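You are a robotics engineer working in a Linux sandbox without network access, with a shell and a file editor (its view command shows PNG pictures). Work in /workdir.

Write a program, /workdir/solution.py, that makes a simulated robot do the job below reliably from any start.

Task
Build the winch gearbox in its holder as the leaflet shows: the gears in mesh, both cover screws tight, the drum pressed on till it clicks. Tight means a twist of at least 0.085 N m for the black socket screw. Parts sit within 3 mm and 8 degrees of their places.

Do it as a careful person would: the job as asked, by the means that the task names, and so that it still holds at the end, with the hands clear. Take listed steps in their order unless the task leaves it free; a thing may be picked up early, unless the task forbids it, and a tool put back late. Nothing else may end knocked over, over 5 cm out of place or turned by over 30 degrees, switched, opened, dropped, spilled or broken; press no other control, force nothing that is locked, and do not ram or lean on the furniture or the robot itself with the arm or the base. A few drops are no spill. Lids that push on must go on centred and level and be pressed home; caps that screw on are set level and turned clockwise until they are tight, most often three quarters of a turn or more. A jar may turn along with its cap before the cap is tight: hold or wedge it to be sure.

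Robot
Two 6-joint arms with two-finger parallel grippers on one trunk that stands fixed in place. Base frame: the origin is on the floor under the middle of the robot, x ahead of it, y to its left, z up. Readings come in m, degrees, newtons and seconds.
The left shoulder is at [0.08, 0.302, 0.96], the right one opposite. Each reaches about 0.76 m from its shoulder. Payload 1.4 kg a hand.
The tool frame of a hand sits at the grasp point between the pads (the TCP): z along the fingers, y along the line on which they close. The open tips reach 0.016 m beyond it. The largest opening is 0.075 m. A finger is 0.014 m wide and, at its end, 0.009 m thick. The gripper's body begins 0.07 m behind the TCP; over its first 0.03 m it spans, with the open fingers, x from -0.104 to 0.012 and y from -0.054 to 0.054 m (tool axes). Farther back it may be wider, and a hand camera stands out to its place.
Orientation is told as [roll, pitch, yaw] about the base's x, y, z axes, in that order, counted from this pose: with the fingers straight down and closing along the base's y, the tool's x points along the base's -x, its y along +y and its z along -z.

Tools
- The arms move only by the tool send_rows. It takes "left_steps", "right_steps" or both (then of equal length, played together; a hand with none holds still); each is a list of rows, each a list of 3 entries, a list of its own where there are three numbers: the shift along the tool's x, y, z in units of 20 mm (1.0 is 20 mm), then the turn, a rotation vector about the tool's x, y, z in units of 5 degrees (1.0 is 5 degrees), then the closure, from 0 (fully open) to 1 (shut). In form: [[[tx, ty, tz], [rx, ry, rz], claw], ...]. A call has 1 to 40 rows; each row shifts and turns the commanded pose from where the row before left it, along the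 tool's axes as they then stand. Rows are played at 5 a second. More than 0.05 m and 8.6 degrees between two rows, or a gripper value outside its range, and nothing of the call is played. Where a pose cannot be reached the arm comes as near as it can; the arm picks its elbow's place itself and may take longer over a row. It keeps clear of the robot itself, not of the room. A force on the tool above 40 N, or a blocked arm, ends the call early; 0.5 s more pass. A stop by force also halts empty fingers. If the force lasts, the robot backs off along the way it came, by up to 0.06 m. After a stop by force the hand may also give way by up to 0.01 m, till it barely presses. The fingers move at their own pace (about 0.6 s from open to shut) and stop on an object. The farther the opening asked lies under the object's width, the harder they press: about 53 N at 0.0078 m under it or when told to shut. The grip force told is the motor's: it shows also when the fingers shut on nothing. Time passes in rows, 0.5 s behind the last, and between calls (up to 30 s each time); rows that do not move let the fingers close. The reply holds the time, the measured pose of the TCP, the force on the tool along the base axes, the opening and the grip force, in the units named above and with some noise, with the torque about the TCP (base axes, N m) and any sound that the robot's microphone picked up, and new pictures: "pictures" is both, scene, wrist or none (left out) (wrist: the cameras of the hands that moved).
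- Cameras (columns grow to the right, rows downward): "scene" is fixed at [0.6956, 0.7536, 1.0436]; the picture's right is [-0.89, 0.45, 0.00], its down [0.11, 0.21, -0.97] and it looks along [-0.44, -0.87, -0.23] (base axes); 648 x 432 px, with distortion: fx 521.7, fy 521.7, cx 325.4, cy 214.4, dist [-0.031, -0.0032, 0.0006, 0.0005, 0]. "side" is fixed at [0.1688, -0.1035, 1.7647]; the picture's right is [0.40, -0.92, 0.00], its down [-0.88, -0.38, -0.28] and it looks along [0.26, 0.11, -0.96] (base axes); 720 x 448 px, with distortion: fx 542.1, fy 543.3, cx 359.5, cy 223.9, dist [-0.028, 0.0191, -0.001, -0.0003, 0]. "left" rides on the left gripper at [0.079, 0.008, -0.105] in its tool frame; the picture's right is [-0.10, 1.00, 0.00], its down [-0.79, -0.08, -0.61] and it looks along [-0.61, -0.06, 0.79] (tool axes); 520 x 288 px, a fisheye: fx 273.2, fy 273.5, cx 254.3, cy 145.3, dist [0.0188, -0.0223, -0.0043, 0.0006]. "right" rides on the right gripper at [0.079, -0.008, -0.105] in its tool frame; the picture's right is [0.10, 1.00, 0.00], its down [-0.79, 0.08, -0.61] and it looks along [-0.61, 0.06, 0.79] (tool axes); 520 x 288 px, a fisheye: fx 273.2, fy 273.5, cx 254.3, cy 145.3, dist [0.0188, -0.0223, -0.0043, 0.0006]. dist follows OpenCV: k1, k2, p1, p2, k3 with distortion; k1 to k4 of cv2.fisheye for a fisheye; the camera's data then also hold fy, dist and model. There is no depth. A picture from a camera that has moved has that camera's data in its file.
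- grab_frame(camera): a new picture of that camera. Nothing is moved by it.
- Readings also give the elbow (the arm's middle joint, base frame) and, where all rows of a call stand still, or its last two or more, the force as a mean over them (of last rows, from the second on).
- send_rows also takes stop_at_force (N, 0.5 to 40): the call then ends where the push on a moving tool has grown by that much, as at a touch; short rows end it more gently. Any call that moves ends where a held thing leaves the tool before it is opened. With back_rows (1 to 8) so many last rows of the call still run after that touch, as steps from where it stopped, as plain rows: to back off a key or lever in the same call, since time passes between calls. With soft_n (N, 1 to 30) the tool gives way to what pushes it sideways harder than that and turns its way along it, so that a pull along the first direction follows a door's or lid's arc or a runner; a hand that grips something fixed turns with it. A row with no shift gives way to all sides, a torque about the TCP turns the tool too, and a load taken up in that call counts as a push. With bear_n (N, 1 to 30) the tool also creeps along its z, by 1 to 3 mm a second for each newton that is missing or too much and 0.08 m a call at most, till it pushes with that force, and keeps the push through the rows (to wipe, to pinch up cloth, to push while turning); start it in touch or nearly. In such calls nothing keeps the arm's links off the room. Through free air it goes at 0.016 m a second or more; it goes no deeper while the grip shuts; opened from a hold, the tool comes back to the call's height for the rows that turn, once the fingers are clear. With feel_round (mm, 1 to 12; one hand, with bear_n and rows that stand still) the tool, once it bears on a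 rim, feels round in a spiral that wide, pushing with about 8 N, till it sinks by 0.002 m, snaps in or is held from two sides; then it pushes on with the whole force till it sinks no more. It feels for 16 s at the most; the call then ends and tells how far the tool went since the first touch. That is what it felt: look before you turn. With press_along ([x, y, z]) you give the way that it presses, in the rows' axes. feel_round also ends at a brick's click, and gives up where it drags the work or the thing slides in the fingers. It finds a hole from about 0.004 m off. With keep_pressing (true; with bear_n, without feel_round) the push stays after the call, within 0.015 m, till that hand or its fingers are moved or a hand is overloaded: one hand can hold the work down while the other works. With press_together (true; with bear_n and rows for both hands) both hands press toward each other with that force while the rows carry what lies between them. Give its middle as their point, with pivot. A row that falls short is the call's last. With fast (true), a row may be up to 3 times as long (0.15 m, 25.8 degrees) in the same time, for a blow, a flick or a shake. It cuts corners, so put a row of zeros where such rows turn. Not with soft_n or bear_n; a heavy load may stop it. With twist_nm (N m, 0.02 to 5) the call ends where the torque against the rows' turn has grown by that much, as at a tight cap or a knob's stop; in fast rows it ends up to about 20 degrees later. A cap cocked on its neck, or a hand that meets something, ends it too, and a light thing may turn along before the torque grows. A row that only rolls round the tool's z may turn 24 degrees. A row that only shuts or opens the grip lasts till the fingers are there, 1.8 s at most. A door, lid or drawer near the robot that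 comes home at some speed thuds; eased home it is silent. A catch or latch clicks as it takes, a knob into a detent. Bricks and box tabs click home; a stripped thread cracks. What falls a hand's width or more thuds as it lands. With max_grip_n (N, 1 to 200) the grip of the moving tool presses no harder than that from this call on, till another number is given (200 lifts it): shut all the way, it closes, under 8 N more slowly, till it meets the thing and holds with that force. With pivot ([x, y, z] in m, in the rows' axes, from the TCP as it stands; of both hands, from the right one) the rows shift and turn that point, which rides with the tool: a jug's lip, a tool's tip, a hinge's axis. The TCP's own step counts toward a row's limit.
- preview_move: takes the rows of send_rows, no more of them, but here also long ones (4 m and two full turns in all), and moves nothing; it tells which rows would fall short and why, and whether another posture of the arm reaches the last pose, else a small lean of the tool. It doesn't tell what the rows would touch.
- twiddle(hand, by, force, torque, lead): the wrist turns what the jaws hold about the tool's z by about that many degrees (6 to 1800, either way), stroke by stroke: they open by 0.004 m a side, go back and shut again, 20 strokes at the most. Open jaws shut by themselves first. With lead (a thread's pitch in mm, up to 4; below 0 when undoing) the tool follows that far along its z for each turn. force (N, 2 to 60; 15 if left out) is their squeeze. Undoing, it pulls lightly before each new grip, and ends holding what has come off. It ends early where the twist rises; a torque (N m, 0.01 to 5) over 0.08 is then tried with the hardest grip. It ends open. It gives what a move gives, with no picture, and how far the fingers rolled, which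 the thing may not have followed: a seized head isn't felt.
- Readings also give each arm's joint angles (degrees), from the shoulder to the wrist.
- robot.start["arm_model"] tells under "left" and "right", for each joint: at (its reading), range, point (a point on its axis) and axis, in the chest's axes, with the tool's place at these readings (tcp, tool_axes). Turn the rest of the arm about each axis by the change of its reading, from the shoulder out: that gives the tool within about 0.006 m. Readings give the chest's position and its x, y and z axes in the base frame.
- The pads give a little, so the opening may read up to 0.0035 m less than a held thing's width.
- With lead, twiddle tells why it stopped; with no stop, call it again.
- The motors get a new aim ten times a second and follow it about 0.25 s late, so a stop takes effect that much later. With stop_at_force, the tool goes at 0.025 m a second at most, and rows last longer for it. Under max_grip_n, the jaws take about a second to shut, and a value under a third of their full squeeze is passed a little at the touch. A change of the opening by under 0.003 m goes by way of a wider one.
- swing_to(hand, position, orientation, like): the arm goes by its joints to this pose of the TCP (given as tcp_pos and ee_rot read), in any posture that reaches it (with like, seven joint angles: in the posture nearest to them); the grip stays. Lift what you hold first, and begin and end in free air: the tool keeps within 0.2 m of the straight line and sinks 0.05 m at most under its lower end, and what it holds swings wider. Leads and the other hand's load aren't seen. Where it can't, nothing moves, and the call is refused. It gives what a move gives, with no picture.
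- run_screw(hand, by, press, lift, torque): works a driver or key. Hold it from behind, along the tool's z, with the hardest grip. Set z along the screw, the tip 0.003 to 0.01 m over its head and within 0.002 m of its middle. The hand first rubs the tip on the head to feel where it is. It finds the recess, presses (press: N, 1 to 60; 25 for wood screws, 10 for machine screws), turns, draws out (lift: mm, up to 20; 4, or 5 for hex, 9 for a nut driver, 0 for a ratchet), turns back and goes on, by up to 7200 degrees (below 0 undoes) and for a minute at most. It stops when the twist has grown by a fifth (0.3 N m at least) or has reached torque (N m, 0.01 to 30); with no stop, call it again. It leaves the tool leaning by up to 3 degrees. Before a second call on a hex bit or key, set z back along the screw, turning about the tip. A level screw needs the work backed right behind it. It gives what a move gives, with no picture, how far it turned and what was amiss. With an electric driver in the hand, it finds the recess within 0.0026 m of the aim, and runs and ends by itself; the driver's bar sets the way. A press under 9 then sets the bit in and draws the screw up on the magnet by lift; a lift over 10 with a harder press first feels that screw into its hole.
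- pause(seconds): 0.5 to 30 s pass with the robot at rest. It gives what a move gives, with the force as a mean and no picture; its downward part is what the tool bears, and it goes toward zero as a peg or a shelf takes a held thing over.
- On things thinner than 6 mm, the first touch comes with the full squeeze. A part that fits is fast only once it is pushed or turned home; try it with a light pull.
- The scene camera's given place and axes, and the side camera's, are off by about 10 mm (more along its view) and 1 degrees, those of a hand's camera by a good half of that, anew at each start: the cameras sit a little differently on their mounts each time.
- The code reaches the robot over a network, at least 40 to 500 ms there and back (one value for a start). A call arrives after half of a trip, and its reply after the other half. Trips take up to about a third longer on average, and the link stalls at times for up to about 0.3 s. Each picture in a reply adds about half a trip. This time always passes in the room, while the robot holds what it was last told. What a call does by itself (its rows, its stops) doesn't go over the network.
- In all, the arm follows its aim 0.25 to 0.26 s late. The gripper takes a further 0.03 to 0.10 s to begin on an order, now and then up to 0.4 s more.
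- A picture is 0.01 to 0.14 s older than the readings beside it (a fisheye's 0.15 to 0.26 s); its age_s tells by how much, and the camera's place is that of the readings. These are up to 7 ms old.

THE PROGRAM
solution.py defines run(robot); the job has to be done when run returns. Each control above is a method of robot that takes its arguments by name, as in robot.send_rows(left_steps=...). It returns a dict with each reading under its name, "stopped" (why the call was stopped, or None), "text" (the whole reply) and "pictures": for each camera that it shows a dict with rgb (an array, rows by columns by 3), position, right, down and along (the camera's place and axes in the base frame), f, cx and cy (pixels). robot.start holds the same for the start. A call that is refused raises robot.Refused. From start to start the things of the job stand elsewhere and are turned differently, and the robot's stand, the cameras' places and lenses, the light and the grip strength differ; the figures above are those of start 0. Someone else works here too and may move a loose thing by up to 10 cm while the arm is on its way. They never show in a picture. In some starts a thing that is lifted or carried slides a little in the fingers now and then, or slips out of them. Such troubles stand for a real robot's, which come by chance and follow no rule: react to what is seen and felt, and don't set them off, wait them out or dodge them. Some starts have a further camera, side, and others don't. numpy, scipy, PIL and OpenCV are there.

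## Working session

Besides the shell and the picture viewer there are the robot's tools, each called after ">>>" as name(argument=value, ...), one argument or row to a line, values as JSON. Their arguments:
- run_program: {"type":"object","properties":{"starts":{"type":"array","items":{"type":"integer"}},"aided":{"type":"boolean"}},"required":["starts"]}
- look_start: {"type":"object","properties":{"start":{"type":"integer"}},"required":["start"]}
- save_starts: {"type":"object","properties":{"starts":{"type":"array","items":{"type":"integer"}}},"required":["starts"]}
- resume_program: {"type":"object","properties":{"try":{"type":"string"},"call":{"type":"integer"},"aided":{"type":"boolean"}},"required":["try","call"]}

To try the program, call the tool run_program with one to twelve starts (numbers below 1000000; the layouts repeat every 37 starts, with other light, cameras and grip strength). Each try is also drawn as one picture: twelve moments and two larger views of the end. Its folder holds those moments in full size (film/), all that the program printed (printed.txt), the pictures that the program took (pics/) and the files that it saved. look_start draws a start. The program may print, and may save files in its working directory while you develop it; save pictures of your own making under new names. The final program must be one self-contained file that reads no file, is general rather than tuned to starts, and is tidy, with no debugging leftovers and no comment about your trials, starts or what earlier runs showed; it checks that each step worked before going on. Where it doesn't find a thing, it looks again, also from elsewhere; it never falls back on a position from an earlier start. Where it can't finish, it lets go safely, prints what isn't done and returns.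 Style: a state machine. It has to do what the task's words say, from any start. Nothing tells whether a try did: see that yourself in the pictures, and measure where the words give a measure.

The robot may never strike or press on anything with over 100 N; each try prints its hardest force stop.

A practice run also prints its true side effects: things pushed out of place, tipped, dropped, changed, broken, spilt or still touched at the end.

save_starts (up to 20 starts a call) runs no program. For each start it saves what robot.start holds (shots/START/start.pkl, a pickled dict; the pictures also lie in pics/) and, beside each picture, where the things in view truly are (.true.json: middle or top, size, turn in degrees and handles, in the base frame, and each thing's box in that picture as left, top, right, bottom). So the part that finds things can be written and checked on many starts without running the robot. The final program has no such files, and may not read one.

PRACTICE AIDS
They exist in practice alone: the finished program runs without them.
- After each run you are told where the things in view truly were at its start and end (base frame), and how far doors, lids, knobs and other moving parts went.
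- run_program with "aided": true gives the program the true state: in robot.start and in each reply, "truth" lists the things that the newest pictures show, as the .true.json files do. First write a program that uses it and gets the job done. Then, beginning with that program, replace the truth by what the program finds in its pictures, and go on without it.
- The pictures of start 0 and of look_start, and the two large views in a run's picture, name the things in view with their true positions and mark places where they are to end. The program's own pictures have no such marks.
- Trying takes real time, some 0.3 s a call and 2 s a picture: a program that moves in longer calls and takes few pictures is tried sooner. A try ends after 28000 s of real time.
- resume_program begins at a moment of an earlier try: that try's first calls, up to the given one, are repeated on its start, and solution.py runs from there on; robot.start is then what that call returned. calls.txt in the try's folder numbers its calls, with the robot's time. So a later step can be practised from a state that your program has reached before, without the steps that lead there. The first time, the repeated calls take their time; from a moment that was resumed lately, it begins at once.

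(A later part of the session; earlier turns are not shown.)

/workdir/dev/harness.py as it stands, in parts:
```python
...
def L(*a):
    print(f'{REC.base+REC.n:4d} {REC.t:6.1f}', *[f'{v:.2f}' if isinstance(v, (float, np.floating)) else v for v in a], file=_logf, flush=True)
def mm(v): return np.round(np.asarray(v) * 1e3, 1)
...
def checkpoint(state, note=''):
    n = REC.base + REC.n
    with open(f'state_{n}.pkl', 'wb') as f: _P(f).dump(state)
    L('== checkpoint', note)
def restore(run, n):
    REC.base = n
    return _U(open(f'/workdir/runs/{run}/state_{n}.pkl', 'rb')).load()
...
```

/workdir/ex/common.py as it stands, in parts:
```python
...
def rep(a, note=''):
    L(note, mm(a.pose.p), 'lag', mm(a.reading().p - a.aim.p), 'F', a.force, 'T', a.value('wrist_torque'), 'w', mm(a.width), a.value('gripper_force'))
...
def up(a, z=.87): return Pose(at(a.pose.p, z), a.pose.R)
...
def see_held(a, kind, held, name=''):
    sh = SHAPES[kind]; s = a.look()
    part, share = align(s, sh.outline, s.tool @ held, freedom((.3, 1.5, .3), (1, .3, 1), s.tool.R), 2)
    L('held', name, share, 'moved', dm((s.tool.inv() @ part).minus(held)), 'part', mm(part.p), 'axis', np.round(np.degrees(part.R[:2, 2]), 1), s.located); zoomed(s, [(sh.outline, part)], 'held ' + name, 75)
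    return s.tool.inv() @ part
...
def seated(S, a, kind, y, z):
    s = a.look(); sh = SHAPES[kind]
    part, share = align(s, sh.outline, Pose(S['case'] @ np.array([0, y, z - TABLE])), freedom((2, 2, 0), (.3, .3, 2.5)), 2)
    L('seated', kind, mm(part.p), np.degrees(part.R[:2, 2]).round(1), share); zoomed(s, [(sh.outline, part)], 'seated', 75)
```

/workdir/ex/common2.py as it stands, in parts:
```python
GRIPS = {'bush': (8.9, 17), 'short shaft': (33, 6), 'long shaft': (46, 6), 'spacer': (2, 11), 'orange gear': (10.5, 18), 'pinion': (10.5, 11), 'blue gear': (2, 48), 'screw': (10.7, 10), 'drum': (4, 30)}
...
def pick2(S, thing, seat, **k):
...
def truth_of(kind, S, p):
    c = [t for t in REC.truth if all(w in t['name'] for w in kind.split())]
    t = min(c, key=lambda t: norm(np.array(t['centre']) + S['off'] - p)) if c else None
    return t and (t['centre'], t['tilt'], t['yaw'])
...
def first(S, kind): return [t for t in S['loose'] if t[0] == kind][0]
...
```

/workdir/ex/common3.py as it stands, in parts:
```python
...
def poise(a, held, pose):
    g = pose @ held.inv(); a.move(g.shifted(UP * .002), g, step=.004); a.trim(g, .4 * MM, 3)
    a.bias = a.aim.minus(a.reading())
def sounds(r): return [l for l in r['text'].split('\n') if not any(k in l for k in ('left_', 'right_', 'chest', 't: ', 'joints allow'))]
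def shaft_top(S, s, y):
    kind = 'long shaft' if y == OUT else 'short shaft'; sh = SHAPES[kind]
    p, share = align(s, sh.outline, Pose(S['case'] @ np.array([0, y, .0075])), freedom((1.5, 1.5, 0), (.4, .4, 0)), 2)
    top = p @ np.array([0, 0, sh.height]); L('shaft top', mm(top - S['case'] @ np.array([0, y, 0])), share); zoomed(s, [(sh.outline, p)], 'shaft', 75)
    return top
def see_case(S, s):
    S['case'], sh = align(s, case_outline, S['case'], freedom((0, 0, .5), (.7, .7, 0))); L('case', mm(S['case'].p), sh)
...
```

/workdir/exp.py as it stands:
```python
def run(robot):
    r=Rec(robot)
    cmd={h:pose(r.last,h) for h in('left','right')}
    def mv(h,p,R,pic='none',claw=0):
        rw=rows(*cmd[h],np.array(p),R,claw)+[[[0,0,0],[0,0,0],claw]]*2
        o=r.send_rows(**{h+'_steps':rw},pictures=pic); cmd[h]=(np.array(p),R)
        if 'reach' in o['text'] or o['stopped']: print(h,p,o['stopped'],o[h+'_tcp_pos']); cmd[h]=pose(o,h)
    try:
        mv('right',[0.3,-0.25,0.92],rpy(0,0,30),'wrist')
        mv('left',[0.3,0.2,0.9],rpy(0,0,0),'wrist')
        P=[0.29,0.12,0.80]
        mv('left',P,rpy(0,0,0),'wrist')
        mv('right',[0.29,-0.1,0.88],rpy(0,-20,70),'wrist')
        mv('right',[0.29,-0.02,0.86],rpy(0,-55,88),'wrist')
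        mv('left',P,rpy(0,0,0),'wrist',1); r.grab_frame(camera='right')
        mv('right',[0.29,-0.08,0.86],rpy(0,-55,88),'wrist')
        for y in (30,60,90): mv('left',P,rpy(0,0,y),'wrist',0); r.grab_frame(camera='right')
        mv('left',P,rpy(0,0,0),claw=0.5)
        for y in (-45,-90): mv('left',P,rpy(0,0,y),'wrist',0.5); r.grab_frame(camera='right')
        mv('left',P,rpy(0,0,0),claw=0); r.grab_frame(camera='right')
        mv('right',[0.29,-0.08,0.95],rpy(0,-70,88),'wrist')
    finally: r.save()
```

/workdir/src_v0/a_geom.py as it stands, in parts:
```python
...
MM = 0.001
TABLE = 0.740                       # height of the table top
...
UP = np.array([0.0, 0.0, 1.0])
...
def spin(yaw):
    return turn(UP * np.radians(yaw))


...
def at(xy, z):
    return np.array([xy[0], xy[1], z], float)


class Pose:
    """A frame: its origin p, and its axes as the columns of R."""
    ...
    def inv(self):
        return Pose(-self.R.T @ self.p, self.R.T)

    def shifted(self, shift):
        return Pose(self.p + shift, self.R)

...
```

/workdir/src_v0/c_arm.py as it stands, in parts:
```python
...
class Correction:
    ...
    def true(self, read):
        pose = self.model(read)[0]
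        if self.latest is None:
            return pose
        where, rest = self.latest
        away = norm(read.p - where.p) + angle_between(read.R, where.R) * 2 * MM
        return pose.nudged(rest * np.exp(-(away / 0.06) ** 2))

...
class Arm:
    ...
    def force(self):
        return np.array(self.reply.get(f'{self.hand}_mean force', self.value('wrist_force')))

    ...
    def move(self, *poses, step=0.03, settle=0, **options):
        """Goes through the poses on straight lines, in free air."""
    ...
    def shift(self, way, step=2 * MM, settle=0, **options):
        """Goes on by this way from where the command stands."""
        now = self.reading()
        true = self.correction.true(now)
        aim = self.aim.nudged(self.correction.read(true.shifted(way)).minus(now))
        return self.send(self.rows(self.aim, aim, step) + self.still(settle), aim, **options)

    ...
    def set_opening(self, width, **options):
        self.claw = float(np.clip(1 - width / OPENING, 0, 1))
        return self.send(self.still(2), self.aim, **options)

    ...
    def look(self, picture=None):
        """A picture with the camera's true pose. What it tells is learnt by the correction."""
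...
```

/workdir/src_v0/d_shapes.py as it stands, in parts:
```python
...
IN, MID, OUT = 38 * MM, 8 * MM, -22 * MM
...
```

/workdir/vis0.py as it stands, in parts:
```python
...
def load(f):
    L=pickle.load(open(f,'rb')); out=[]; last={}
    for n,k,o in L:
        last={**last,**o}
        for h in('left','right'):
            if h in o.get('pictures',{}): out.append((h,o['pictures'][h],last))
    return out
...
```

```bash
cd /workdir; cat mk.sh dev/harness.py dev/lib.py dev/survey.py; cat ex/common.py ex/common2.py ex/common3.py; cat ex/e13.py
```

```text
#!/bin/bash
# mk.sh exp.py : dev build
cd /workdir; cat src/*.py dev/harness.py $1 > solution.py; python3 -m py_compile solution.py && echo built


# ---- dev only ----
import pickle, sys, io, time, traceback
np.set_printoptions(precision=4, suppress=True, linewidth=200)
_G = globals()
class Rec:
    def __init__(s, robot):
        s.r = robot; s.log = [('start', {}, robot.start)]; s.Refused = robot.Refused; s.start = robot.start
        s.base = 0; s.f = open('log.pkl', 'wb'); pickle.dump(s.log[0], s.f); s.n = 0; s.t = 0; s.truth = {}
    def __getattr__(s, n):
        def f(**k):
            try:
                o = getattr(s.r, n)(**k)
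            finally:
                s.n += 1
            pickle.dump((n, k, o), s.f); s.f.flush(); s.t = o.get('t', s.t)
            if o.get('truth'): s.truth = o['truth']
            if o.get('stopped'): L('   STOP', o['stopped'][:90])
            return o
        return f
_logf = open('log.txt', 'w'); REC = None
def L(*a):
    print(f'{REC.base+REC.n:4d} {REC.t:6.1f}', *[f'{v:.2f}' if isinstance(v, (float, np.floating)) else v for v in a], file=_logf, flush=True)
def mm(v): return np.round(np.asarray(v) * 1e3, 1)
def dm(v): return np.round(np.asarray(v) * ([57.3] * 3 + [1e3] * 3), 1)
class _P(pickle.Pickler):
    def persistent_id(s, o):
        if o is REC: return 'robot'
        if isinstance(o, type) and _G.get(o.__name__) is o: return 'c:' + o.__name__
        if callable(o) and _G.get(getattr(o, '__name__', '')) is o: return 'c:' + o.__name__
        for k, v in SHAPES.items():
            if o is v: return 's:' + k
    def reducer_override(s, o):
        if not isinstance(o, type) and _G.get(type(o).__name__) is type(o) and not isinstance(o, BaseException):
            return object.__new__, (type(o),), o.__dict__
        return NotImplemented
class _U(pickle.Unpickler):
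    def persistent_load(s, k):
        return REC if k == 'robot' else _G[k[2:]] if k[0] == 'c' else SHAPES[k[2:]]
def checkpoint(state, note=''):
    n = REC.base + REC.n
    with open(f'state_{n}.pkl', 'wb') as f: _P(f).dump(state)
    L('== checkpoint', note)
def restore(run, n):
    REC.base = n
    return _U(open(f'/workdir/runs/{run}/state_{n}.pkl', 'rb')).load()
_npic = [0]
def show(s, pts=(), name='', zoom=2, box=None):
    im = np.clip((s.rgb / 255) ** 0.75 * 255, 0, 255)
    x0, y0, x1, y1 = [int(v) for v in (box if box is not None else (0, 0, 520, 288))]
    im = cv2.warpAffine(im, np.array([[zoom, 0, -x0 * zoom], [0, zoom, -y0 * zoom]], float), (int((x1 - x0) * zoom), int((y1 - y0) * zoom)), flags=cv2.INTER_CUBIC)
    im = np.ascontiguousarray(np.clip(im, 0, 255).astype(np.uint8))
    for P, col in zip(pts, [(255, 255, 0), (255, 0, 255), (0, 255, 255)] * 9):
        for q in (s.project(P).reshape(-1, 2) - [x0, y0]) * zoom: cv2.circle(im, (int(round(q[0])), int(round(q[1]))), 1 if zoom > 2.5 else 0, col, -1)
    cv2.putText(im, f'{REC.base+REC.n} {name}', (2, 12), 0, .45, (255, 255, 255))
    cv2.imwrite(f'my_{REC.base+REC.n:04d}_{_npic[0]}.png', im[..., ::-1]); _npic[0] += 1
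def drawn(s, outline, pose): return pose @ outline(pose.inv() @ s.pose.p)[0]
def zoomed(s, items, name='', half=55):
    pts = [drawn(s, o, p) for o, p in items]; c = s.project(pts[0].mean(0))
    show(s, pts, name, 165 / half, (c[0] - half, c[1] - half, c[0] + half, c[1] + half))
def run(robot):
    global REC
    REC = Rec(robot)
    try:
        dev_main(REC)
    except Exception:
        L(traceback.format_exc()); print(traceback.format_exc()[-600:])
import glob,pickle,sys
_src=''.join(open(f).read() for f in sorted(glob.glob('/workdir/src/*.py')))
exec(compile(_src,'src','exec'))
np.set_printoptions(precision=4,suppress=True,linewidth=200)
def sv(f,im): cv2.imwrite(f,np.clip(im,0,255).astype(np.uint8)[...,::-1] if im.ndim==3 else im)
class Fake: pass
def replay(*fs):
    """shots of experiment logs"""
    arms=None; out=[]
    for f in fs:
        L=pickle.load(open(f,'rb'))
        if arms is None:
            r=Fake(); r.start=L[0][2]; arms={h:Arm(r,h) for h in HANDS}
            for h in HANDS:
                pics=[];w=.075
                for n,k,o in L:
                    w=o.get(h+'_gripper_width',w)
                    if h in o.get('pictures',{}) and w>.074: pics.append(o['pictures'][h])
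                arms[h].mount=camera_on_tool(pics[:4],arms[h].nominal,.0751)
        for i,(n,k,o) in enumerate(L):
            for h in HANDS:
                if h+'_tcp_pos' in o: arms[h].reply=o
                if h in o.get('pictures',{}):
                    a=arms[h]; pr=a.correction.true(camera_pose(o['pictures'][h])@a.nominal.inv())
                    s=a.look(o['pictures'][h]); s.hand=h; s.err=s.tool.minus(pr); s.name=f'{f[5:8]}:{i}'; out.append(s)
    return arms,out
def overlay(s,pts=(),zoom=2,box=None,gain=1.0):
    im=np.clip((s.rgb/255)**(0.75)*255*gain,0,255)
    if box is None: box=(0,0,520,288)
    x0,y0,x1,y1=[int(v) for v in box]
    im=cv2.warpAffine(im,np.array([[zoom,0,-x0*zoom],[0,zoom,-y0*zoom]],float),(int((x1-x0)*zoom),int((y1-y0)*zoom)),flags=cv2.INTER_CUBIC)
    im=np.ascontiguousarray(np.clip(im,0,255).astype(np.uint8))
    for P,col in pts:
        P=np.asarray(P); uv=s.project(P) if P.shape[-1]==3 else P
        for q in (uv.reshape(-1,2)-[x0,y0])*zoom: cv2.circle(im,(int(round(q[0])),int(round(q[1]))),1,col,-1)
    return im
def tile(ims,cols):
    h=max(i.shape[0] for i in ims);w=max(i.shape[1] for i in ims)
    ims=[np.pad(i,((0,h-i.shape[0]),(0,w-i.shape[1]),(0,0))) for i in ims]; ims+=[ims[0]*0]*(-len(ims)%cols)
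    return np.vstack([np.hstack(ims[i:i+cols]) for i in range(0,len(ims),cols)])
def load_shots(f):
    out=[]
    for d in pickle.load(open(f,'rb')):
        s=Shot.__new__(Shot); s.__dict__=d; out.append(s)
    return out
def ortho(s,c,half,z,res=0.2e-3,gain=1.):
    """picture laid on the level z, x up, y left"""
    xs=c[0]+np.arange(half[0],-half[0],-res); ys=c[1]+np.arange(half[1],-half[1],-res)
    P=np.stack(np.broadcast_arrays(xs[:,None],ys[None],z),-1)
    return np.clip((np.clip(sample(s.rgb,s.project(P)),0,255)/255)**.75*255*gain,0,255).astype(np.uint8)
def readlog(run):
    f=open(f'/workdir/runs/{run}/log.pkl','rb'); L=[]
    while True:
        try: L.append(pickle.load(f))
        except EOFError: return L
def text(o): return ' | '.join(l for l in o['text'].split('\n') if not any(k in l for k in ('left_','right_','chest')))
exec(open('/workdir/dev/lib.py').read())
import json
def layout(s):
    out=[]
    for f in glob.glob(f'/workdir/shots/{s%37}/pics/*.true.json'):
        for t in json.load(open(f))['things']:
            if not any(o['name']==t['name'] and o['centre']==t['centre'] for o in out): out.append(t)
    return out
def survey_log(run):
    L=readlog(run); r=Fake(); r.start=L[0][2]; pics={h:[] for h in HANDS}; T=layout(int(run.split('start')[1]))
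    for n,k,o in L[1:31]:
        if n=='grab_frame': pics[k['camera']].append(o['pictures'][k['camera']])
        for t in o.get('truth',[]):
            if not any(u['name']==t['name'] and norm(np.subtract(u['centre'],t['centre']))<.004 for u in T): T.append(t)
    return r,pics,T
RUNS=sorted(f.split('/')[-1] for f in glob.glob('/workdir/runs/022_*'))
def located(run):
    """shots with the grid frame moved onto the truth"""
    import os
    f=f'/workdir/v/{run}.pkl'
    if os.path.exists(f):
        D,T=pickle.load(open(f,'rb')); out=[]
        for d in D:
            s=Shot.__new__(Shot); s.__dict__=d; s.rgb=s.rgb.astype(np.float32); out.append(s)
        return out,T
    r,pics,T=survey_log(run); out=[]; c=np.array([t['centre'] for t in T if 'case' in t['name']][0])
    for h in HANDS:
        a=Arm(r,h); a.mount=camera_on_tool(pics[h],a.nominal,a.width)
        for p in pics[h]: a.look(p)
        S=[a.look(p) for p in pics[h]]
        best=max(((align(s,case_outline,Pose(at(c,TABLE)),freedom((0,0,.5),(9,9,.1)),2.6)) for s in S[:2] if s.located),key=lambda x:x[1])
        d=at(np.round((c-best[0].p)/.01)*.01,0); print(run,h,(c-best[0].p)[:2]*1e3,round(best[1],2))
        for s in S: s.pose=s.pose.shifted(d); s.tool=s.tool.shifted(d); s.hand=h
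        out+=S
    pickle.dump(([{**s.__dict__,'rgb':s.rgb.astype(np.uint8)} for s in out],T),open(f,'wb'))
    return out,T
KINDS={'bronze bush':'bush','short steel shaft':'short shaft','long steel shaft':'long shaft','black spacer':'spacer','orange double gear':'orange gear','white pinion':'pinion','blue output gear':'blue gear','black socket screw':'screw','red winch drum':'drum'}
def boxpts(c,size,yaw): return Pose(c,spin(yaw))@(np.array([[x,y,z] for x in(-.5,.5) for y in(-.5,.5) for z in(-.5,.5)])*size)
PAL=np.array([(0,110,60),(215,190,150),(170,120,40),(120,190,230),(255,255,255),(120,120,120),(0,0,0),(255,240,0),(255,120,0),(255,0,0),(0,0,255),(170,60,220)],np.uint8)
_loc=located
def located(run):
    S,T=_loc(run)
    for s in S: s.mat_colour=np.array([62.,104,92])
    return S,T
def setup(robot, hands=('left',), case=(0.33, 0.05)):
    S = dict(arms={h: Arm(robot, h) for h in hands}, case=None)
    for h, a in S['arms'].items():
        pics = [robot.start['pictures'][h]]; s = SIDE[h]; reads = []
        for p, yaw, tilt in (((case[0]-.06, case[1]+.06*s, .88), -10*s, -10), ((case[0], case[1]+.03*s, .86), -70*s, 10), ((case[0]-.02, case[1], .84), 0, 15)):
            a.move(Pose(p, attitude(yaw, tilt))); pics.append(a.snap())
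        a.mount = camera_on_tool(pics, a.nominal, a.width)
        for p in pics[1:]: shot = a.look(p)
        shot = a.look(pics[1])
        c, share = align(shot, case_outline, Pose(at(case, TABLE)), freedom((0, 0, 1), (8, 8, .1)), 2.5)
        L(h, 'mount', dm(a.mount.minus(a.nominal)), 'case', mm(c.p), share)
        a.move(Pose([.28, .3 * s, .93], attitude(0, 0)))
        if S['case'] is None: S['case'] = c; S['off'] = at(c.p[:2] - case, 0)
        else: a.correction.terms[16:18] += np.round((S['case'].p - c.p)[:2] / GRID) * GRID
    return S
def rep(a, note=''):
    L(note, mm(a.pose.p), 'lag', mm(a.reading().p - a.aim.p), 'F', a.force, 'T', a.value('wrist_torque'), 'w', mm(a.width), a.value('gripper_force'))
def txt(r):
    L('   TXT', ' | '.join(l for l in r['text'].split('\n') if not any(k in l for k in ('left_', 'right_', 'chest', 'joints allow')))[:600])
def where(kind, near):
    T = REC.truth; T = T['things'] if isinstance(T, dict) else T
    c = [t['centre'] for t in T if all(w in t['name'] for w in kind.split())]
    return min(c, key=lambda c: norm(np.array(c[:2]) - near[:2]))[:2] if c else near
def tip_pose(p, R, ahead=None):
    tilt = Pose(p, R).tilt; ahead = np.interp(tilt, (0, 20), (6.5, 4)) * MM if ahead is None else ahead
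    back = unit(at(R[:, 0], 0))
    return Pose(p + back * ahead - R @ np.array([7.5, 0, 15.8]) * MM, R)
def up(a, z=.87): return Pose(at(a.pose.p, z), a.pose.R)
def pick(S, a, kind, xy, yaw, tilt, low, z0=TABLE, opening=None, force=None, ahead=None, safe=.87):
    sh = SHAPES[kind]; xy = np.array(xy); R = attitude(yaw, tilt)
    g = lambda part, up: tip_pose(part.p + UP * (low * MM + up), R, ahead)
    a.claw = max(0, 1 - (opening or 2 * sh.radius + .014) / OPENING)
    for _ in range(3):
        part = Pose(at(xy, z0) + S['off'])
        a.move(up(a, safe), Pose(at(g(part, 0).p, safe), R), g(part, .05)); s = a.look()
        now = np.array(where(kind, xy))
        if norm(now - xy) < .003: break
        L('moved to', now); xy = now
    for h in (.02, 0):
        a.move(g(part, h), step=.015); a.trim(g(part, h)); s = a.look()
        part, share = align(s, sh.outline, part, freedom(shifts=(2, 2, 0)), 2 if h else 1)
        L(kind, 'at', mm(part.p), share, s.located, 'tool off', dm(s.tool.minus(g(part, h))))
    zoomed(s, [(sh.outline, part)], kind, 75)
    a.trim(g(part, 0)); tool = a.pose
    a.set_opening(0, **({'max_grip_n': force} if force else {})); a.send(a.still(3), a.aim); rep(a, 'gripped')
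    held = a.pose.inv() @ part; held.p[1] = 0
    a.shift(UP * .03, step=.008)
    return see_held(a, kind, held, 'lifted')
def see_held(a, kind, held, name=''):
    sh = SHAPES[kind]; s = a.look()
    part, share = align(s, sh.outline, s.tool @ held, freedom((.3, 1.5, .3), (1, .3, 1), s.tool.R), 2)
    L('held', name, share, 'moved', dm((s.tool.inv() @ part).minus(held)), 'part', mm(part.p), 'axis', np.round(np.degrees(part.R[:2, 2]), 1), s.located); zoomed(s, [(sh.outline, part)], 'held ' + name, 75)
    return s.tool.inv() @ part
def hover(S, a, kind, held, target, yaw, h=.003, safe=.87):
    tool = Pose([0, 0, 0], held.R.T); R = spin(yaw - tool.yaw)
    g = lambda h: Pose(target + UP * h, R) @ held.inv()
    a.move(up(a, safe), Pose(at(g(0).p, safe), g(0).R), g(h + .008))
    held = see_held(a, kind, held); a.move(g(h), step=.004); a.trim(g(h), .3 * MM); held = see_held(a, kind, held)
    a.trim(g(h), .25 * MM); rep(a, 'hover'); L('   miss', dm(a.pose.minus(g(h))))
    return held
def lower(a, held, total, step=1.5, fmax=18):
    f0 = a.force
    for k in range(int(total / step)):
        r = a.shift(-UP * step * MM, step=step * MM, settle=2); L('  down', mm((a.pose @ held).p), 'F', (a.force - f0).round(1), *[l for l in r['text'].split('\n') if 'sound' in l or 'heard' in l])
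        if a.force[2] - f0[2] > fmax: break
    txt(r)
def seated(S, a, kind, y, z):
    s = a.look(); sh = SHAPES[kind]
    part, share = align(s, sh.outline, Pose(S['case'] @ np.array([0, y, z - TABLE])), freedom((2, 2, 0), (.3, .3, 2.5)), 2)
    L('seated', kind, mm(part.p), np.degrees(part.R[:2, 2]).round(1), share); zoomed(s, [(sh.outline, part)], 'seated', 75)
GRIPS = {'bush': (8.9, 17), 'short shaft': (33, 6), 'long shaft': (46, 6), 'spacer': (2, 11), 'orange gear': (10.5, 18), 'pinion': (10.5, 11), 'blue gear': (2, 48), 'screw': (10.7, 10), 'drum': (4, 30)}
def world0(S):
    o = S['off']; P = lambda x, y, yaw=0: Pose(np.array([x, y, TABLE]) + o, spin(yaw))
    S['fixed'] = case_blocks(S['case']) + [slab(P(.49, .154), (.026, .104), .764), slab(P(.49, .069), (.034, .008), .834), slab(P(.491, .44), (.06, .06), .816), slab(P(.51, -.115, -21), (.03, .066), .756)]
    S['fixed'] += [slab(P(.72 + k * .005, .05), (.1, .2), .745 + k * .008) for k in range(25)]
    S['loose'] = [[k, P(x, y).p + UP * z] for k, x, y, z in (('bush', .326, .185, 0), ('bush', .232, .001, 0), ('bush', .537, .311, 0), ('short shaft', .49, .239, .008), ('short shaft', .49, .205, .008), ('long shaft', .49, .171, .008),
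        ('spacer', .575, .107, 0), ('orange gear', .568, .03, 0), ('pinion', .426, .151, 0), ('blue gear', .411, .008, 0), ('screw', .585, .181, 0), ('screw', .565, .271, 0), ('drum', .371, -.098, 0))]
    S['fitted'] = []
def relief(S, skip=None):
    return Relief(S['fixed'] + [column(p, r, p[2] + hi) for k, p in [t for t in S['loose'] + S['fitted'] if t is not skip] for r, lo, hi in SHAPES[k].outer])
def plan(S, thing, seat, hands=HANDS, tilts=range(0, 45, 5)):
    kind, p = thing; low, dia = np.array(GRIPS[kind]) * MM; rel = relief(S, thing); best = []
    def options(h, p, tilt, widths, lift):
        out = []
        for yaw in range(-150, 151, 5):
            pose = tip_pose(p + UP * low, attitude(yaw, tilt)); sp = min(posture(h, pose)[2], posture(h, pose.shifted(UP * lift))[2])
            if sp < .006: continue
            room = rel.room(pose, *widths)
            az = np.degrees(np.arctan2(*(p - arm_base(h))[1::-1]))
            if room: out.append((10 / room + .05 / min(sp, .04) + abs(yaw - az) / 100, yaw, room))
        return min(out) if out else None
    for h in hands:
        for tilt in tilts:
            A = options(h, p, tilt, (dia, dia + .012), .06); B = A and options(h, seat, tilt, (dia, dia + .005), .06)
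            if B: best.append((A[0] + B[0] + abs(tilt - 8) / 15, h, tilt, A[1], B[1], A[2], B[2]))
    L('plan', kind, min(best)); return min(best)[1:5]
def press_axis(a): return (a.correction.true(a.aim).R.T @ -UP).tolist()
def pick2(S, thing, seat, **k):
    for _ in range(3):
        h, tilt, pyaw, yaw = plan(S, thing, seat, **k); a = S['arms'][h]; kind = thing[0]; sh = SHAPES[kind]; low, dia = GRIPS[kind]
        for b in S['arms'].values():
            if b is not a and abs(b.pose.p[1]) < .29: b.move(up(b), Pose([.28, .3 * SIDE[b.hand], .93], attitude(0, 0)))
        R = attitude(pyaw, tilt); g = lambda part, h: tip_pose(part.p + UP * (low * MM + h), R); part = Pose(thing[1]); a.claw = 1 - (dia * MM + .012) / OPENING
        a.move(up(a), Pose(at(g(part, 0).p, .87), R), g(part, .015)); s = a.look()
        part, share = align(s, sh.outline, part, freedom(shifts=(2, 2, 0)), 2)
        a.move(g(part, .001), step=.006); a.trim(g(part, 0), .8 * MM); s = a.look()
        part, share = align(s, sh.outline, part, freedom(shifts=(1, 1, 0)), 2)
        now = np.array(where(kind, (thing[1] - S['off'])[:2])) + S['off'][:2]
        if norm(now - thing[1][:2]) > .004: thing[1][:2] = now; L('moved'); continue
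        L(kind, 'at', mm(part.p), share, s.located, 'tool off', dm(s.tool.minus(g(part, 0)))); zoomed(s, [(sh.outline, part)], kind, 75)
        a.set_opening(0); rep(a, 'gripped'); held = a.pose.inv() @ part; held.p[1] = 0
        a.shift(UP * .03, step=.008); S['loose'] = [t for t in S['loose'] if t is not thing]
        return a, see_held(a, kind, held, 'lifted'), yaw
def truth_of(kind, S, p):
    c = [t for t in REC.truth if all(w in t['name'] for w in kind.split())]
    t = min(c, key=lambda t: norm(np.array(t['centre']) + S['off'] - p)) if c else None
    return t and (t['centre'], t['tilt'], t['yaw'])
def fit(S, thing, y, entry, seat, bear=8, wide=2.5, **k):
    kind = thing[0]; P = lambda z: S['case'] @ np.array([0, y, z * MM - TABLE])
    a, held, yaw = pick2(S, thing, P(seat), **k)
    held = hover(S, a, kind, held, P(entry), yaw, .002)
    st = lambda n: L('  ', n, mm((a.pose @ held).p), a.force, truth_of(kind, S, P(seat)))
    S['held'] = (a, held); checkpoint(S, 'hover ' + kind)
    r = a.shift(-UP * .007, step=MM, stop_at_force=4); st('touch' if r['stopped'] else 'free')
    if (a.pose @ held).p[2] > (entry - 3) * MM:
        r = a.send(a.still(5), bear_n=bear, feel_round=wide, press_along=press_axis(a)); txt(r); st('felt')
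    r = a.shift(-UP * ((a.pose @ held).p[2] - seat * MM + .004), step=1.5 * MM, stop_at_force=7); st('down'); txt(r)
    held = see_held(a, kind, held, 'down')
    r = a.set_opening(GRIPS[kind][1] * MM + .005); txt(r); a.shift(UP * .03, step=.008); seated(S, a, kind, y, seat * MM); st('end')
    S['fitted'].append([kind, P(seat)]); checkpoint(S, kind)
def first(S, kind): return [t for t in S['loose'] if t[0] == kind][0]
def path(a, pivot, moves, **k):
    """moves: (shift, yaw) from the present command"""
    now = a.reading(); true = a.correction.true(now); rows = []; aim = start = a.aim
    for d, yaw in moves:
        T = Pose(pivot + d, spin(yaw)) @ Pose(-pivot) @ true
        g = start.nudged(a.correction.read(T).minus(now)); rows += a.rows(aim, g, .05); aim = g
    return a.send(rows, None if 'bear_n' in k else aim, **k)
def circle(r, n, per, drop=0, twist=0, tper=8):
    out = []
    for k in range(1, n + 1):
        env = min(1, k / 3, (n - k) / 2); t = 2 * np.pi * k / per
        out.append((np.array([r * env * np.cos(t), r * env * np.sin(t), -drop * k / n]) * MM, twist * env * np.sin(2 * np.pi * k / tper)))
    return out
def path2(a, pivot, moves, **k):
    """moves: (shift, rotvec deg) from the present command"""
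    now = a.reading(); true = a.correction.true(now); rows = []; aim = start = a.aim
    for d, rv in moves:
        T = Pose(pivot + d, turn(np.radians(rv))) @ Pose(-pivot) @ true
        g = start.nudged(a.correction.read(T).minus(now)); rows += a.rows(aim, g, .05); aim = g
    return a.send(rows, None if 'bear_n' in k else aim, **k)
GRIPS['bush'] = (7.5, 17)
def route(a, held, poses, **k):
    rows = []; aim = a.aim
    for p in poses:
        g = a.correction.read(p @ held.inv()).nudged(a.bias); rows += a.rows(aim, g, .05); aim = g
    return a.send(rows, aim, **k)
def poise(a, held, pose):
    g = pose @ held.inv(); a.move(g.shifted(UP * .002), g, step=.004); a.trim(g, .4 * MM, 3)
    a.bias = a.aim.minus(a.reading())
def sounds(r): return [l for l in r['text'].split('\n') if not any(k in l for k in ('left_', 'right_', 'chest', 't: ', 'joints allow'))]
def shaft_top(S, s, y):
    kind = 'long shaft' if y == OUT else 'short shaft'; sh = SHAPES[kind]
    p, share = align(s, sh.outline, Pose(S['case'] @ np.array([0, y, .0075])), freedom((1.5, 1.5, 0), (.4, .4, 0)), 2)
    top = p @ np.array([0, 0, sh.height]); L('shaft top', mm(top - S['case'] @ np.array([0, y, 0])), share); zoomed(s, [(sh.outline, p)], 'shaft', 75)
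    return top
def see_case(S, s):
    S['case'], sh = align(s, case_outline, S['case'], freedom((0, 0, .5), (.7, .7, 0))); L('case', mm(S['case'].p), sh)
def work_in(S, a, kind, held, entry, R, deep=4.5, twist=14, press=2.7):
    for k in range(4):
        G = lambda z, y=0: Pose(entry + UP * z * MM, spin(y) @ R)
        st = lambda r: L('   ', mm((a.pose @ held).p - entry), np.round(a.force), truth_of(kind, S, entry), *sounds(r))
        poise(a, held, G(1.8))
        st(route(a, held, [G(z) for z in (0, -press / 2, -press)]))
        d = press; firm = 0
        for j in range(5):
            more = np.clip((12 - a.force[2]) / 4, 0, 2.4)
            st(route(a, held, [G(-d - more * min(1, (i + 1) / 3), y * twist) for i, y in enumerate((.5, 1, .5, 0, -.5, -1, -.5, 0))])); d += more
            if (a.pose @ held).p[2] - entry[2] < -3.2 * MM: return True
            firm += a.force[2] > 7
            if firm == 2: break
        a.shift(UP * .009, step=.003); L('again')
def fit2(S, thing, y, entry, seat, **k):
    kind = thing[0]; P = lambda z: S['case'] @ np.array([0, y, z * MM - TABLE])
    a, held, yaw = pick2(S, thing, P(seat + 1.5 * (kind == 'bush')), **k)
    tool = Pose([0, 0, 0], held.R.T); R = spin(yaw - tool.yaw); g = Pose(P(entry + (6 if entry < 780 else 14)), R) @ held.inv()
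    a.move(up(a), Pose(at(g.p, max(.87, g.p[2])), g.R), g); held = see_held(a, kind, held); s = a.look(); see_case(S, s)
    E = shaft_top(S, s, y) if entry > 780 else P(entry)
    S['held'] = (a, held, E, R); checkpoint(S, 'hover ' + kind)
    finish(S, kind, y, seat)
def finish(S, kind, y, seat):
    a, held, E, R = S['held']; P = lambda z: S['case'] @ np.array([0, y, z * MM - TABLE])
    st = lambda n, r: L('  ', n, mm((a.pose @ held).p - P(seat)), a.force, truth_of(kind, S, P(seat)), *sounds(r))
    if not work_in(S, a, kind, held, E, R): raise Trouble('not in')
    r = a.shift((P(seat) - (a.pose @ held).p) * [.5, .5, 1] - UP * .003, step=2 * MM, stop_at_force=7); st('down', r)
    if (a.pose @ held).p[2] > seat * MM + .003:
        a.bias = a.aim.minus(a.reading()); now = (a.pose @ held).p; tw = 20 if kind == 'pinion' else 8
        st('mesh', route(a, held, [Pose(now - UP * (1 + i / 4) * MM, spin(t * tw) @ R) for i, t in enumerate((.33, .66, 1, .66, .33, 0, -.33, -.66, -1, -.66, -.33, 0))]))
        r = a.shift(-UP * ((a.pose @ held).p[2] - seat * MM + .003), step=1.5 * MM, stop_at_force=7); st('down', r)
    held = see_held(a, kind, held, 'down')
    r = a.set_opening(GRIPS[kind][1] * MM + .006); a.shift(UP * .03, step=.008); seated(S, a, kind, y, seat * MM); st('end', r)
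    S['fitted'].append([kind, P(seat)]); checkpoint(S, kind)
STEPS = (('bush', IN, 756, 748), ('bush', MID, 756, 748), ('bush', OUT, 756, 748), ('short shaft', IN, 761.5, 747.5), ('short shaft', MID, 761.5, 747.5), ('long shaft', OUT, 761.5, 747.5), ('spacer', OUT, 805.5, 761.5),
         ('orange gear', MID, 790.5, 761.5), ('pinion', IN, 790.5, 761.5), ('blue gear', OUT, 805.5, 770.5))
SURVEY = ((.24, .06, .88, -10, -15), (.36, .06, .87, -15, -10), (.48, .11, .88, -15, 15), (.49, .25, .88, 25, 5), (.44, .32, .87, -60, -15), (.35, .20, .87, 30, -15), (.25, .25, .88, 0, -15))
def dev_main(robot):
    for h in HANDS:
        a = Arm(robot, h); s = SIDE[h]
        for x, y, z, yaw, tilt in SURVEY:
            a.move(Pose([x, y * s, z], attitude(yaw * s, tilt)), step=.04); a.snap()
        a.move(Pose([.28, .33 * s, .93], attitude(0, 0)))
```

View /workdir/start0/pics/000_side.png

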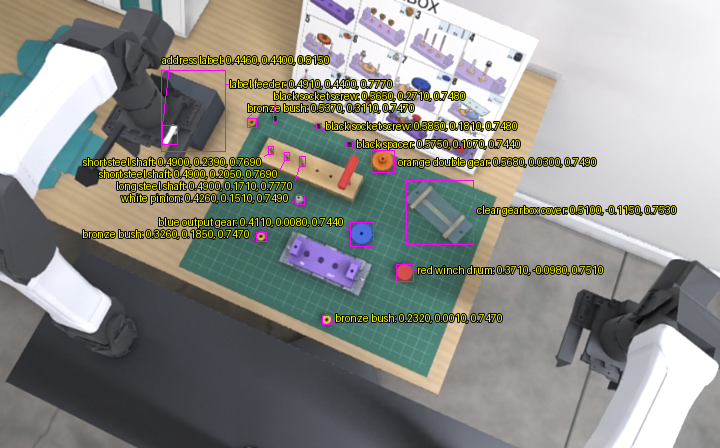

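```bash
cd /workdir; ls ex runs | tr '\n' ' '; cat ex/e12.py; tail -40 runs/021_start0/log.txt | cut -c1-220; ls runs/021_start0/*.pkl; python3 -c "
import json
for t in json.load(open('shots/0/pics/000_side.true.json'))['things']: print({k:v for k,v in t.items() if k!='box'})" | cut -c1-260
```

```text
ex: common.py common2.py common3.py e1.py e10.py e11.py e12.py e13.py e2.py e3.py e4.py e5.py e6.py e7.py e8.py e9.py  runs: 003_start0 004_start1 004_start2 004_start3 005_start0 006_start0 007_start0 008_start0 009_start0 010_start0 011_start0 012_start0 013_start0 014_start1 015_start0 016_start0 017_start0 018_start0 019_start0 020_start0 021_start0 022_start13 022_start17 022_start18 022_start21 022_start23 022_start25 022_start27 022_start30 022_start35 022_start4 022_start7 022_start9 def dev_main(robot):
    S = restore('020_start0', 106); finish(S, 'short shaft', IN, 747.5)
    for kind, y, entry, seat in STEPS[4:]: fit2(S, first(S, kind), y, entry, seat)
 210  360.9    down [ 9.5 12.8 20.9] [-0.1 -2.2  2.7] ([0.341, 0.073, 0.79], 4, 13.0) stopped in row 4 (right hand): the force on the tool changed by as much as was asked; the commanded pose now lies on the row's line, a
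 211  360.9 held down 0.39 moved [ 0.  -0.7 -0.   0.4 -0.1 -0.2] part [330.7  80.3 781.7] axis [-0.9 -0.5] True
 214  365.0 seated orange gear [320.4  68.7 765.6] [-0.3  0.4] 0.19
 214  365.0    end [ 8.8 11.5 47.8] [-0.5 -0.1 -2.4] ([0.343, 0.073, 0.79], 2, 16.0)
 214  365.0 == checkpoint orange gear
 214  365.0 plan pinion (np.float64(14.052649922117226), 'left', 10, -15, -90, 12, 1)
 220  379.4 pinion at [416.1 160.7 740. ] 0.48 True tool off [-0.4 -0.1  0.1  0.4  1.2  0.2]
 221  381.6 gripped [415.7 161.  766.8] lag [0.7 0.1 0.4] F [-0.32  0.33  1.16] T [-0.01, 0.05, -0.01] w 9.00 53.10
 223  383.4 held lifted 0.37 moved [-0.  -0.9  0.   0.9 -0.1  0.1] part [414.8 162.7 766.7] axis [-0.8  0.1] True
 225  388.0 held  0.38 moved [ 0.   0.5 -0.  -0.4 -0.  -0.5] part [320.4  99.6 806.5] axis [-0.2 -0.4] True
 226  388.0 case [320.4  60.6 740. ] 0.53
 226  388.0 shaft top [-0.4 -0.1 50.5] 0.23
 226  388.0 == checkpoint hover pinion
 231  396.3     [ 0.8 -0.  -0.2] [-1. -1.  2.] ([0.33, 0.088, 0.799], 0, -153.0)
 232  399.1     [ 2.1 -0.8 -3.6] [-3.  2.  2.] ([0.332, 0.088, 0.795], 1, -153.0)
 233  400.9    STOP stopped in row 4 (left hand): the force on the tool changed by as much as was asked; the c
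 233  400.9    down [ 1.9 -1.1 24.2] [ 2.3 -0.9  1.6] ([0.332, 0.088, 0.794], 1, -153.0) stopped in row 4 (left hand): the force on the tool changed by as much as was asked; the commanded pose now lies on the row's line,
 234  404.4    mesh [-0.7  0.3 20.1] [ 2.3 -2.3 -0.9] ([0.329, 0.089, 0.79], 1, -153.0)
 235  407.1    STOP stopped in row 9 (left hand): the force on the tool changed by as much as was asked; the c
 235  407.1    down [ 1.4  2.6 12.5] [-1.7  2.3  1.5] ([0.332, 0.092, 0.782], 1, -152.0) stopped in row 9 (left hand): the force on the tool changed by as much as was asked; the commanded pose now lies on the row's line,
 236  407.1 held down 0.33 moved [ 0.  -0.2 -0.   0.1  0.1 -0.3] part [322.4 103.  774.1] axis [-0.1 -0.6] True
 239  410.9 seated pinion [320.4  98.7 761.1] [0.6 0.4] 0.25
 239  410.9    end [ 2.   1.1 39.9] [ 0.1 -0.3 -1.7] ([0.329, 0.093, 0.778], 13, -155.0)
 239  410.9 == checkpoint pinion
 239  410.9 plan blue gear (np.float64(4.969972480015756), 'left', 10, -40, -70, 8, 12)
 246  424.7 blue gear at [400.2  18.4 740. ] 0.31 True tool off [ 0.2  0.   0.1 -0.7  0.7 -1.1]
 247  427.5 gripped [399.9  19.5 757.6] lag [ 0.2 -0.4 -1.9] F [ 1.17 -1.14 -0.13] T [0.03, 0.02, -0.02] w 46.40 52.70
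 249  429.4 held lifted 0.44 moved [-0.   0.1  0.  -0.1 -0.1 -0.9] part [399.6  20.2 767.5] axis [ 0.1 -0.3] True
 251  432.8 held  0.35 moved [-0.  -0.2  0.   0.1 -0.1 -0.4] part [319.9  39.6 818.7] axis [-0.3 -0.3] True
 252  432.8 case [320.6  60.5 740. ] 0.34
 252  432.8 shaft top [-0.3 -0.1 65.5] 0.41
 252  432.8 == checkpoint hover blue gear
 257  441.1     [ 0.   0.2 -0.7] [ 0. -1.  2.] ([0.331, 0.029, 0.808], 0, 156.0)
 258  443.7     [-0.9  0.3 -4.2] [-2.  3. -0.] ([0.329, 0.028, 0.804], 1, 155.0)
 259  448.4    STOP stopped in row 18 (left hand): the force on the tool changed by as much as was asked; the 
 259  448.4    down [-1.6 -0.7  2.2] [ 1.5 -0.3  3. ] ([0.329, 0.028, 0.775], 0, 155.0) stopped in row 18 (left hand): the force on the tool changed by as much as was asked; the commanded pose now lies on the row's line,
 260  448.4 held down 0.23 moved [ 0.   0.8 -0.   1.1 -0.   0.1] part [318.8  40.7 772. ] axis [ 0.5 -0.7] True
 263  452.2 seated blue gear [320.8  38.6 770. ] [-1.5 -0.1] 0.28
 263  452.2    end [-1.9  1.6 28.1] [-0.3  0.  -1.6] ([0.329, 0.028, 0.775], 0, 155.0)
 263  452.2 == checkpoint blue gear
runs/021_start0/log.pkl
runs/021_start0/state_119.pkl
runs/021_start0/state_130.pkl
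runs/021_start0/state_141.pkl
runs/021_start0/state_154.pkl
runs/021_start0/state_165.pkl
runs/021_start0/state_176.pkl
runs/021_start0/state_184.pkl
runs/021_start0/state_198.pkl
runs/021_start0/state_214.pkl
runs/021_start0/state_226.pkl
runs/021_start0/state_239.pkl
runs/021_start0/state_252.pkl
runs/021_start0/state_263.pkl
{'name': 'bronze bush', 'centre': [0.326, 0.185, 0.747], 'size': [0.017, 0.017, 0.014], 'yaw': 90.0, 'tilt': 0, 'foot_top_z': [0.74, 0.753]}
{'name': 'short steel shaft', 'centre': [0.49, 0.239, 0.769], 'size': [0.006, 0.006, 0.043], 'yaw': -90.0, 'tilt': 0, 'foot_top_z': [0.748, 0.791]}
{'name': 'bronze bush', 'centre': [0.232, 0.001, 0.747], 'size': [0.017, 0.017, 0.014], 'yaw': -10.0, 'tilt': 0, 'foot_top_z': [0.74, 0.753]}
{'name': 'short steel shaft', 'centre': [0.49, 0.205, 0.769], 'size': [0.006, 0.006, 0.043], 'yaw': -90.0, 'tilt': 0, 'foot_top_z': [0.748, 0.791]}
{'name': 'bronze bush', 'centre': [0.537, 0.311, 0.747], 'size': [0.017, 0.017, 0.014], 'yaw': 48.0, 'tilt': 0, 'foot_top_z': [0.74, 0.753]}
{'name': 'long steel shaft', 'centre': [0.49, 0.171, 0.777], 'size': [0.006, 0.006, 0.058], 'yaw': -90.0, 'tilt': 0, 'foot_top_z': [0.748, 0.806]}
{'name': 'black spacer', 'centre': [0.575, 0.107, 0.744], 'size': [0.011, 0.011, 0.009], 'yaw': 117.0, 'tilt': 0, 'foot_top_z': [0.74, 0.749]}
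{'name': 'orange double gear', 'centre': [0.568, 0.03, 0.749], 'size': [0.047, 0.048, 0.018], 'yaw': 2.0, 'tilt': 0, 'foot_top_z': [0.74, 0.758]}
{'name': 'white pinion', 'centre': [0.426, 0.151, 0.749], 'size': [0.018, 0.017, 0.018], 'yaw': -76.0, 'tilt': 0, 'foot_top_z': [0.74, 0.758]}
{'name': 'blue output gear', 'centre': [0.411, 0.008, 0.744], 'size': [0.047, 0.048, 0.009], 'yaw': -174.0, 'tilt': 0, 'foot_top_z': [0.74, 0.749]}
{'name': 'clear gearbox cover', 'centre': [0.51, -0.115, 0.753], 'size': [0.132, 0.054, 0.006], 'yaw': -111.0, 'tilt': 0, 'foot_top_z': [0.75, 0.756]}
{'name': 'black socket screw', 'centre': [0.585, 0.181, 0.748], 'size': [0.01, 0.01, 0.016], 'yaw': -102.0, 'tilt': 0, 'foot_top_z': [0.74, 0.756]}
{'name': 'black socket screw', 'centre': [0.565, 0.271, 0.748], 'size': [0.01, 0.01, 0.016], 'yaw': -16.0, 'tilt': 0, 'foot_top_z': [0.74, 0.756]}
{'name': 'red winch drum', 'centre': [0.371, -0.098, 0.751], 'size': [0.03, 0.03, 0.022], 'yaw': -134.0, 'tilt': 0, 'foot_top_z': [0.74, 0.762]}
{'name': 'address label', 'centre': [0.446, 0.44, 0.815], 'size': [0.05, 0.076, 0.0], 'yaw': -90.0, 'tilt': 0, 'foot_top_z': [0.815, 0.816]}
{'name': 'label feeder', 'centre': [0.491, 0.44, 0.777], 'size': [0.12, 0.118, 0.075], 'yaw': -90.0, 'tilt': 0, 'foot_top_z': [0.74, 0.815]}
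```

```bash
cd /workdir; cat > ex/common4.py <<'EOF'
def tr(kind, S, p): return truth_of(kind, S, p)
def stage(S, thing, xy):
    kind = thing[0]; p = at(xy, TABLE) + S['off']
    a, held, yaw = pick2(S, thing, p)
    tool = Pose([0, 0, 0], held.R.T); R = spin(yaw - tool.yaw); g = Pose(p, R) @ held.inv()
    a.move(up(a), Pose(at(g.p, .87), g.R), g.shifted(UP * .006)); r = a.shift(-UP * .008, stop_at_force=6); rep(a, 'staged')
    a.set_opening(GRIPS[kind][1] * MM + .008); a.shift(UP * .03, step=.01); t = [kind, p]; S['loose'].append(t); return t
def onto(S, thing, y, entry, seat, peck=0, **k):
    kind = thing[0]; P = lambda z: S['case'] @ np.array([0, y, z * MM - TABLE])
    a, held, yaw = pick2(S, thing, P(seat), **k)
    tool = Pose([0, 0, 0], held.R.T); R = spin(yaw - tool.yaw); g = Pose(P(entry + 12), R) @ held.inv()
    a.move(up(a), Pose(at(g.p, max(.87, g.p[2])), g.R), g); held = see_held(a, kind, held); s = a.look(); see_case(S, s)
    E = shaft_top(S, s, y); S['held'] = (a, held, E, R); checkpoint(S, 'hover ' + kind); onto2(S, kind, y, seat, peck)
def onto2(S, kind, y, seat, peck):
    a, held, E, R = S['held']; P = lambda z: S['case'] @ np.array([0, y, z * MM - TABLE])
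    st = lambda n, r: L('  ', n, mm((a.pose @ held).p - P(seat)), a.force.round(1), tr(kind, S, P(seat)), tr('orange', S, P(seat)), bool(r['stopped']), *[t for t in sounds(r) if 'stopped' not in t])
    poise(a, held, Pose(E + UP * 3 * MM, R))
    for _ in range(4):
        r = a.shift(-UP * ((a.pose @ held).p[2] - seat * MM + .003), step=1.5 * MM, stop_at_force=6); st('down', r)
        if not r['stopped'] or (a.pose @ held).p[2] < seat * MM + .0115: break
        a.shift(UP * .003); poise(a, held, Pose(at(E, (a.pose @ held).p[2]), R))
    checkpoint(S, 'down ' + kind)
    for k in range(6):
        if (a.pose @ held).p[2] < seat * MM + .003: break
        R = spin(peck) @ R; a.shift(UP * .003); poise(a, held, Pose(P(seat + 11), R))
        r = a.shift(-UP * .014, step=1.5 * MM, stop_at_force=6); st('peck', r)
    held = see_held(a, kind, held, 'down')
    r = a.set_opening(GRIPS[kind][1] * MM + .006); a.shift(UP * .03, step=.008); seated(S, a, kind, y, seat * MM); st('end', r)
    S['fitted'].append([kind, P(seat)]); checkpoint(S, kind)
EOF
cat > ex/e14.py <<'EOF'
def dev_main(robot):
    S = restore('021_start0', 184)
    t = stage(S, first(S, 'orange gear'), (.408, .078))
    onto(S, t, MID, 790.5, 761.5, tilts=(5, 10, 15))
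    onto(S, first(S, 'pinion'), IN, 790.5, 761.5, 9, tilts=(5, 10, 15))
    onto(S, first(S, 'blue gear'), OUT, 805.5, 770.5, 3, tilts=(5, 10, 15))
EOF
./mk.sh "ex/common.py ex/common2.py ex/common3.py ex/common4.py ex/e14.py"
```

```text
built
```

>>> resume_program(
  try="runs/021_start0",
  call=184,
  aided=true,
)

```text
start 0: the program ran to its end; ended at 506 s after 121 calls; force stops 0; side effects: none; picture: runs/023_start0/film.png
truly, at the start (base frame, m): bronze bush middle [0.326, 0.185, 0.747], turned 90.0 degrees; short steel shaft middle [0.49, 0.239, 0.769], turned -90.0 degrees; bronze bush middle [0.232, 0.001, 0.747], turned -10.0 degrees; short steel shaft middle [0.49, 0.205, 0.769], turned -90.0 degrees; bronze bush middle [0.537, 0.311, 0.747], turned 48.0 degrees; long steel shaft middle [0.49, 0.171, 0.777], turned -90.0 degrees; black spacer middle [0.575, 0.107, 0.744], turned 117.0 degrees; orange double gear middle [0.568, 0.03, 0.749], turned 2.0 degrees; white pinion middle [0.426, 0.151, 0.749], turned -76.0 degrees; blue output gear middle [0.411, 0.008, 0.744], turned -174.0 degrees; clear gearbox cover middle [0.51, -0.115, 0.753], turned -111.0 degrees; black socket screw middle [0.585, 0.181, 0.748], turned -102.0 degrees; black socket screw middle [0.565, 0.271, 0.748], turned -16.0 degrees; red winch drum middle [0.371, -0.098, 0.751], turned -134.0 degrees; address label middle [0.446, 0.44, 0.815], turned -90.0 degrees; label feeder middle [0.491, 0.44, 0.777], turned -90.0 degrees
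truly, at the end (base frame, m): bronze bush middle [0.331, 0.089, 0.755], turned 22.0 degrees; short steel shaft middle [0.331, 0.089, 0.769], turned -165.0 degrees; short steel shaft middle [0.33, 0.059, 0.769], turned -131.0 degrees; bronze bush middle [0.33, 0.029, 0.755], turned -39.0 degrees; long steel shaft middle [0.33, 0.028, 0.777], turned -118.0 degrees; black spacer middle [0.575, 0.107, 0.744], turned 117.0 degrees; orange double gear middle [0.33, 0.059, 0.771], turned 15.0 degrees; white pinion middle [0.331, 0.089, 0.771], turned -80.0 degrees; blue output gear middle [0.33, 0.028, 0.773], turned 161.0 degrees; clear gearbox cover middle [0.51, -0.115, 0.753], turned -111.0 degrees; black socket screw middle [0.585, 0.181, 0.748], turned -102.0 degrees; black socket screw middle [0.565, 0.271, 0.748], turned -16.0 degrees; red winch drum middle [0.371, -0.098, 0.751], turned -134.0 degrees; purple gearbox case middle [0.33, 0.051, 0.763], turned -90.0 degrees; red-handled hex key middle [0.49, 0.07, 0.789], turned -90.0 degrees; drilled parts block middle [0.489, 0.156, 0.752], turned -90.0 degrees
```

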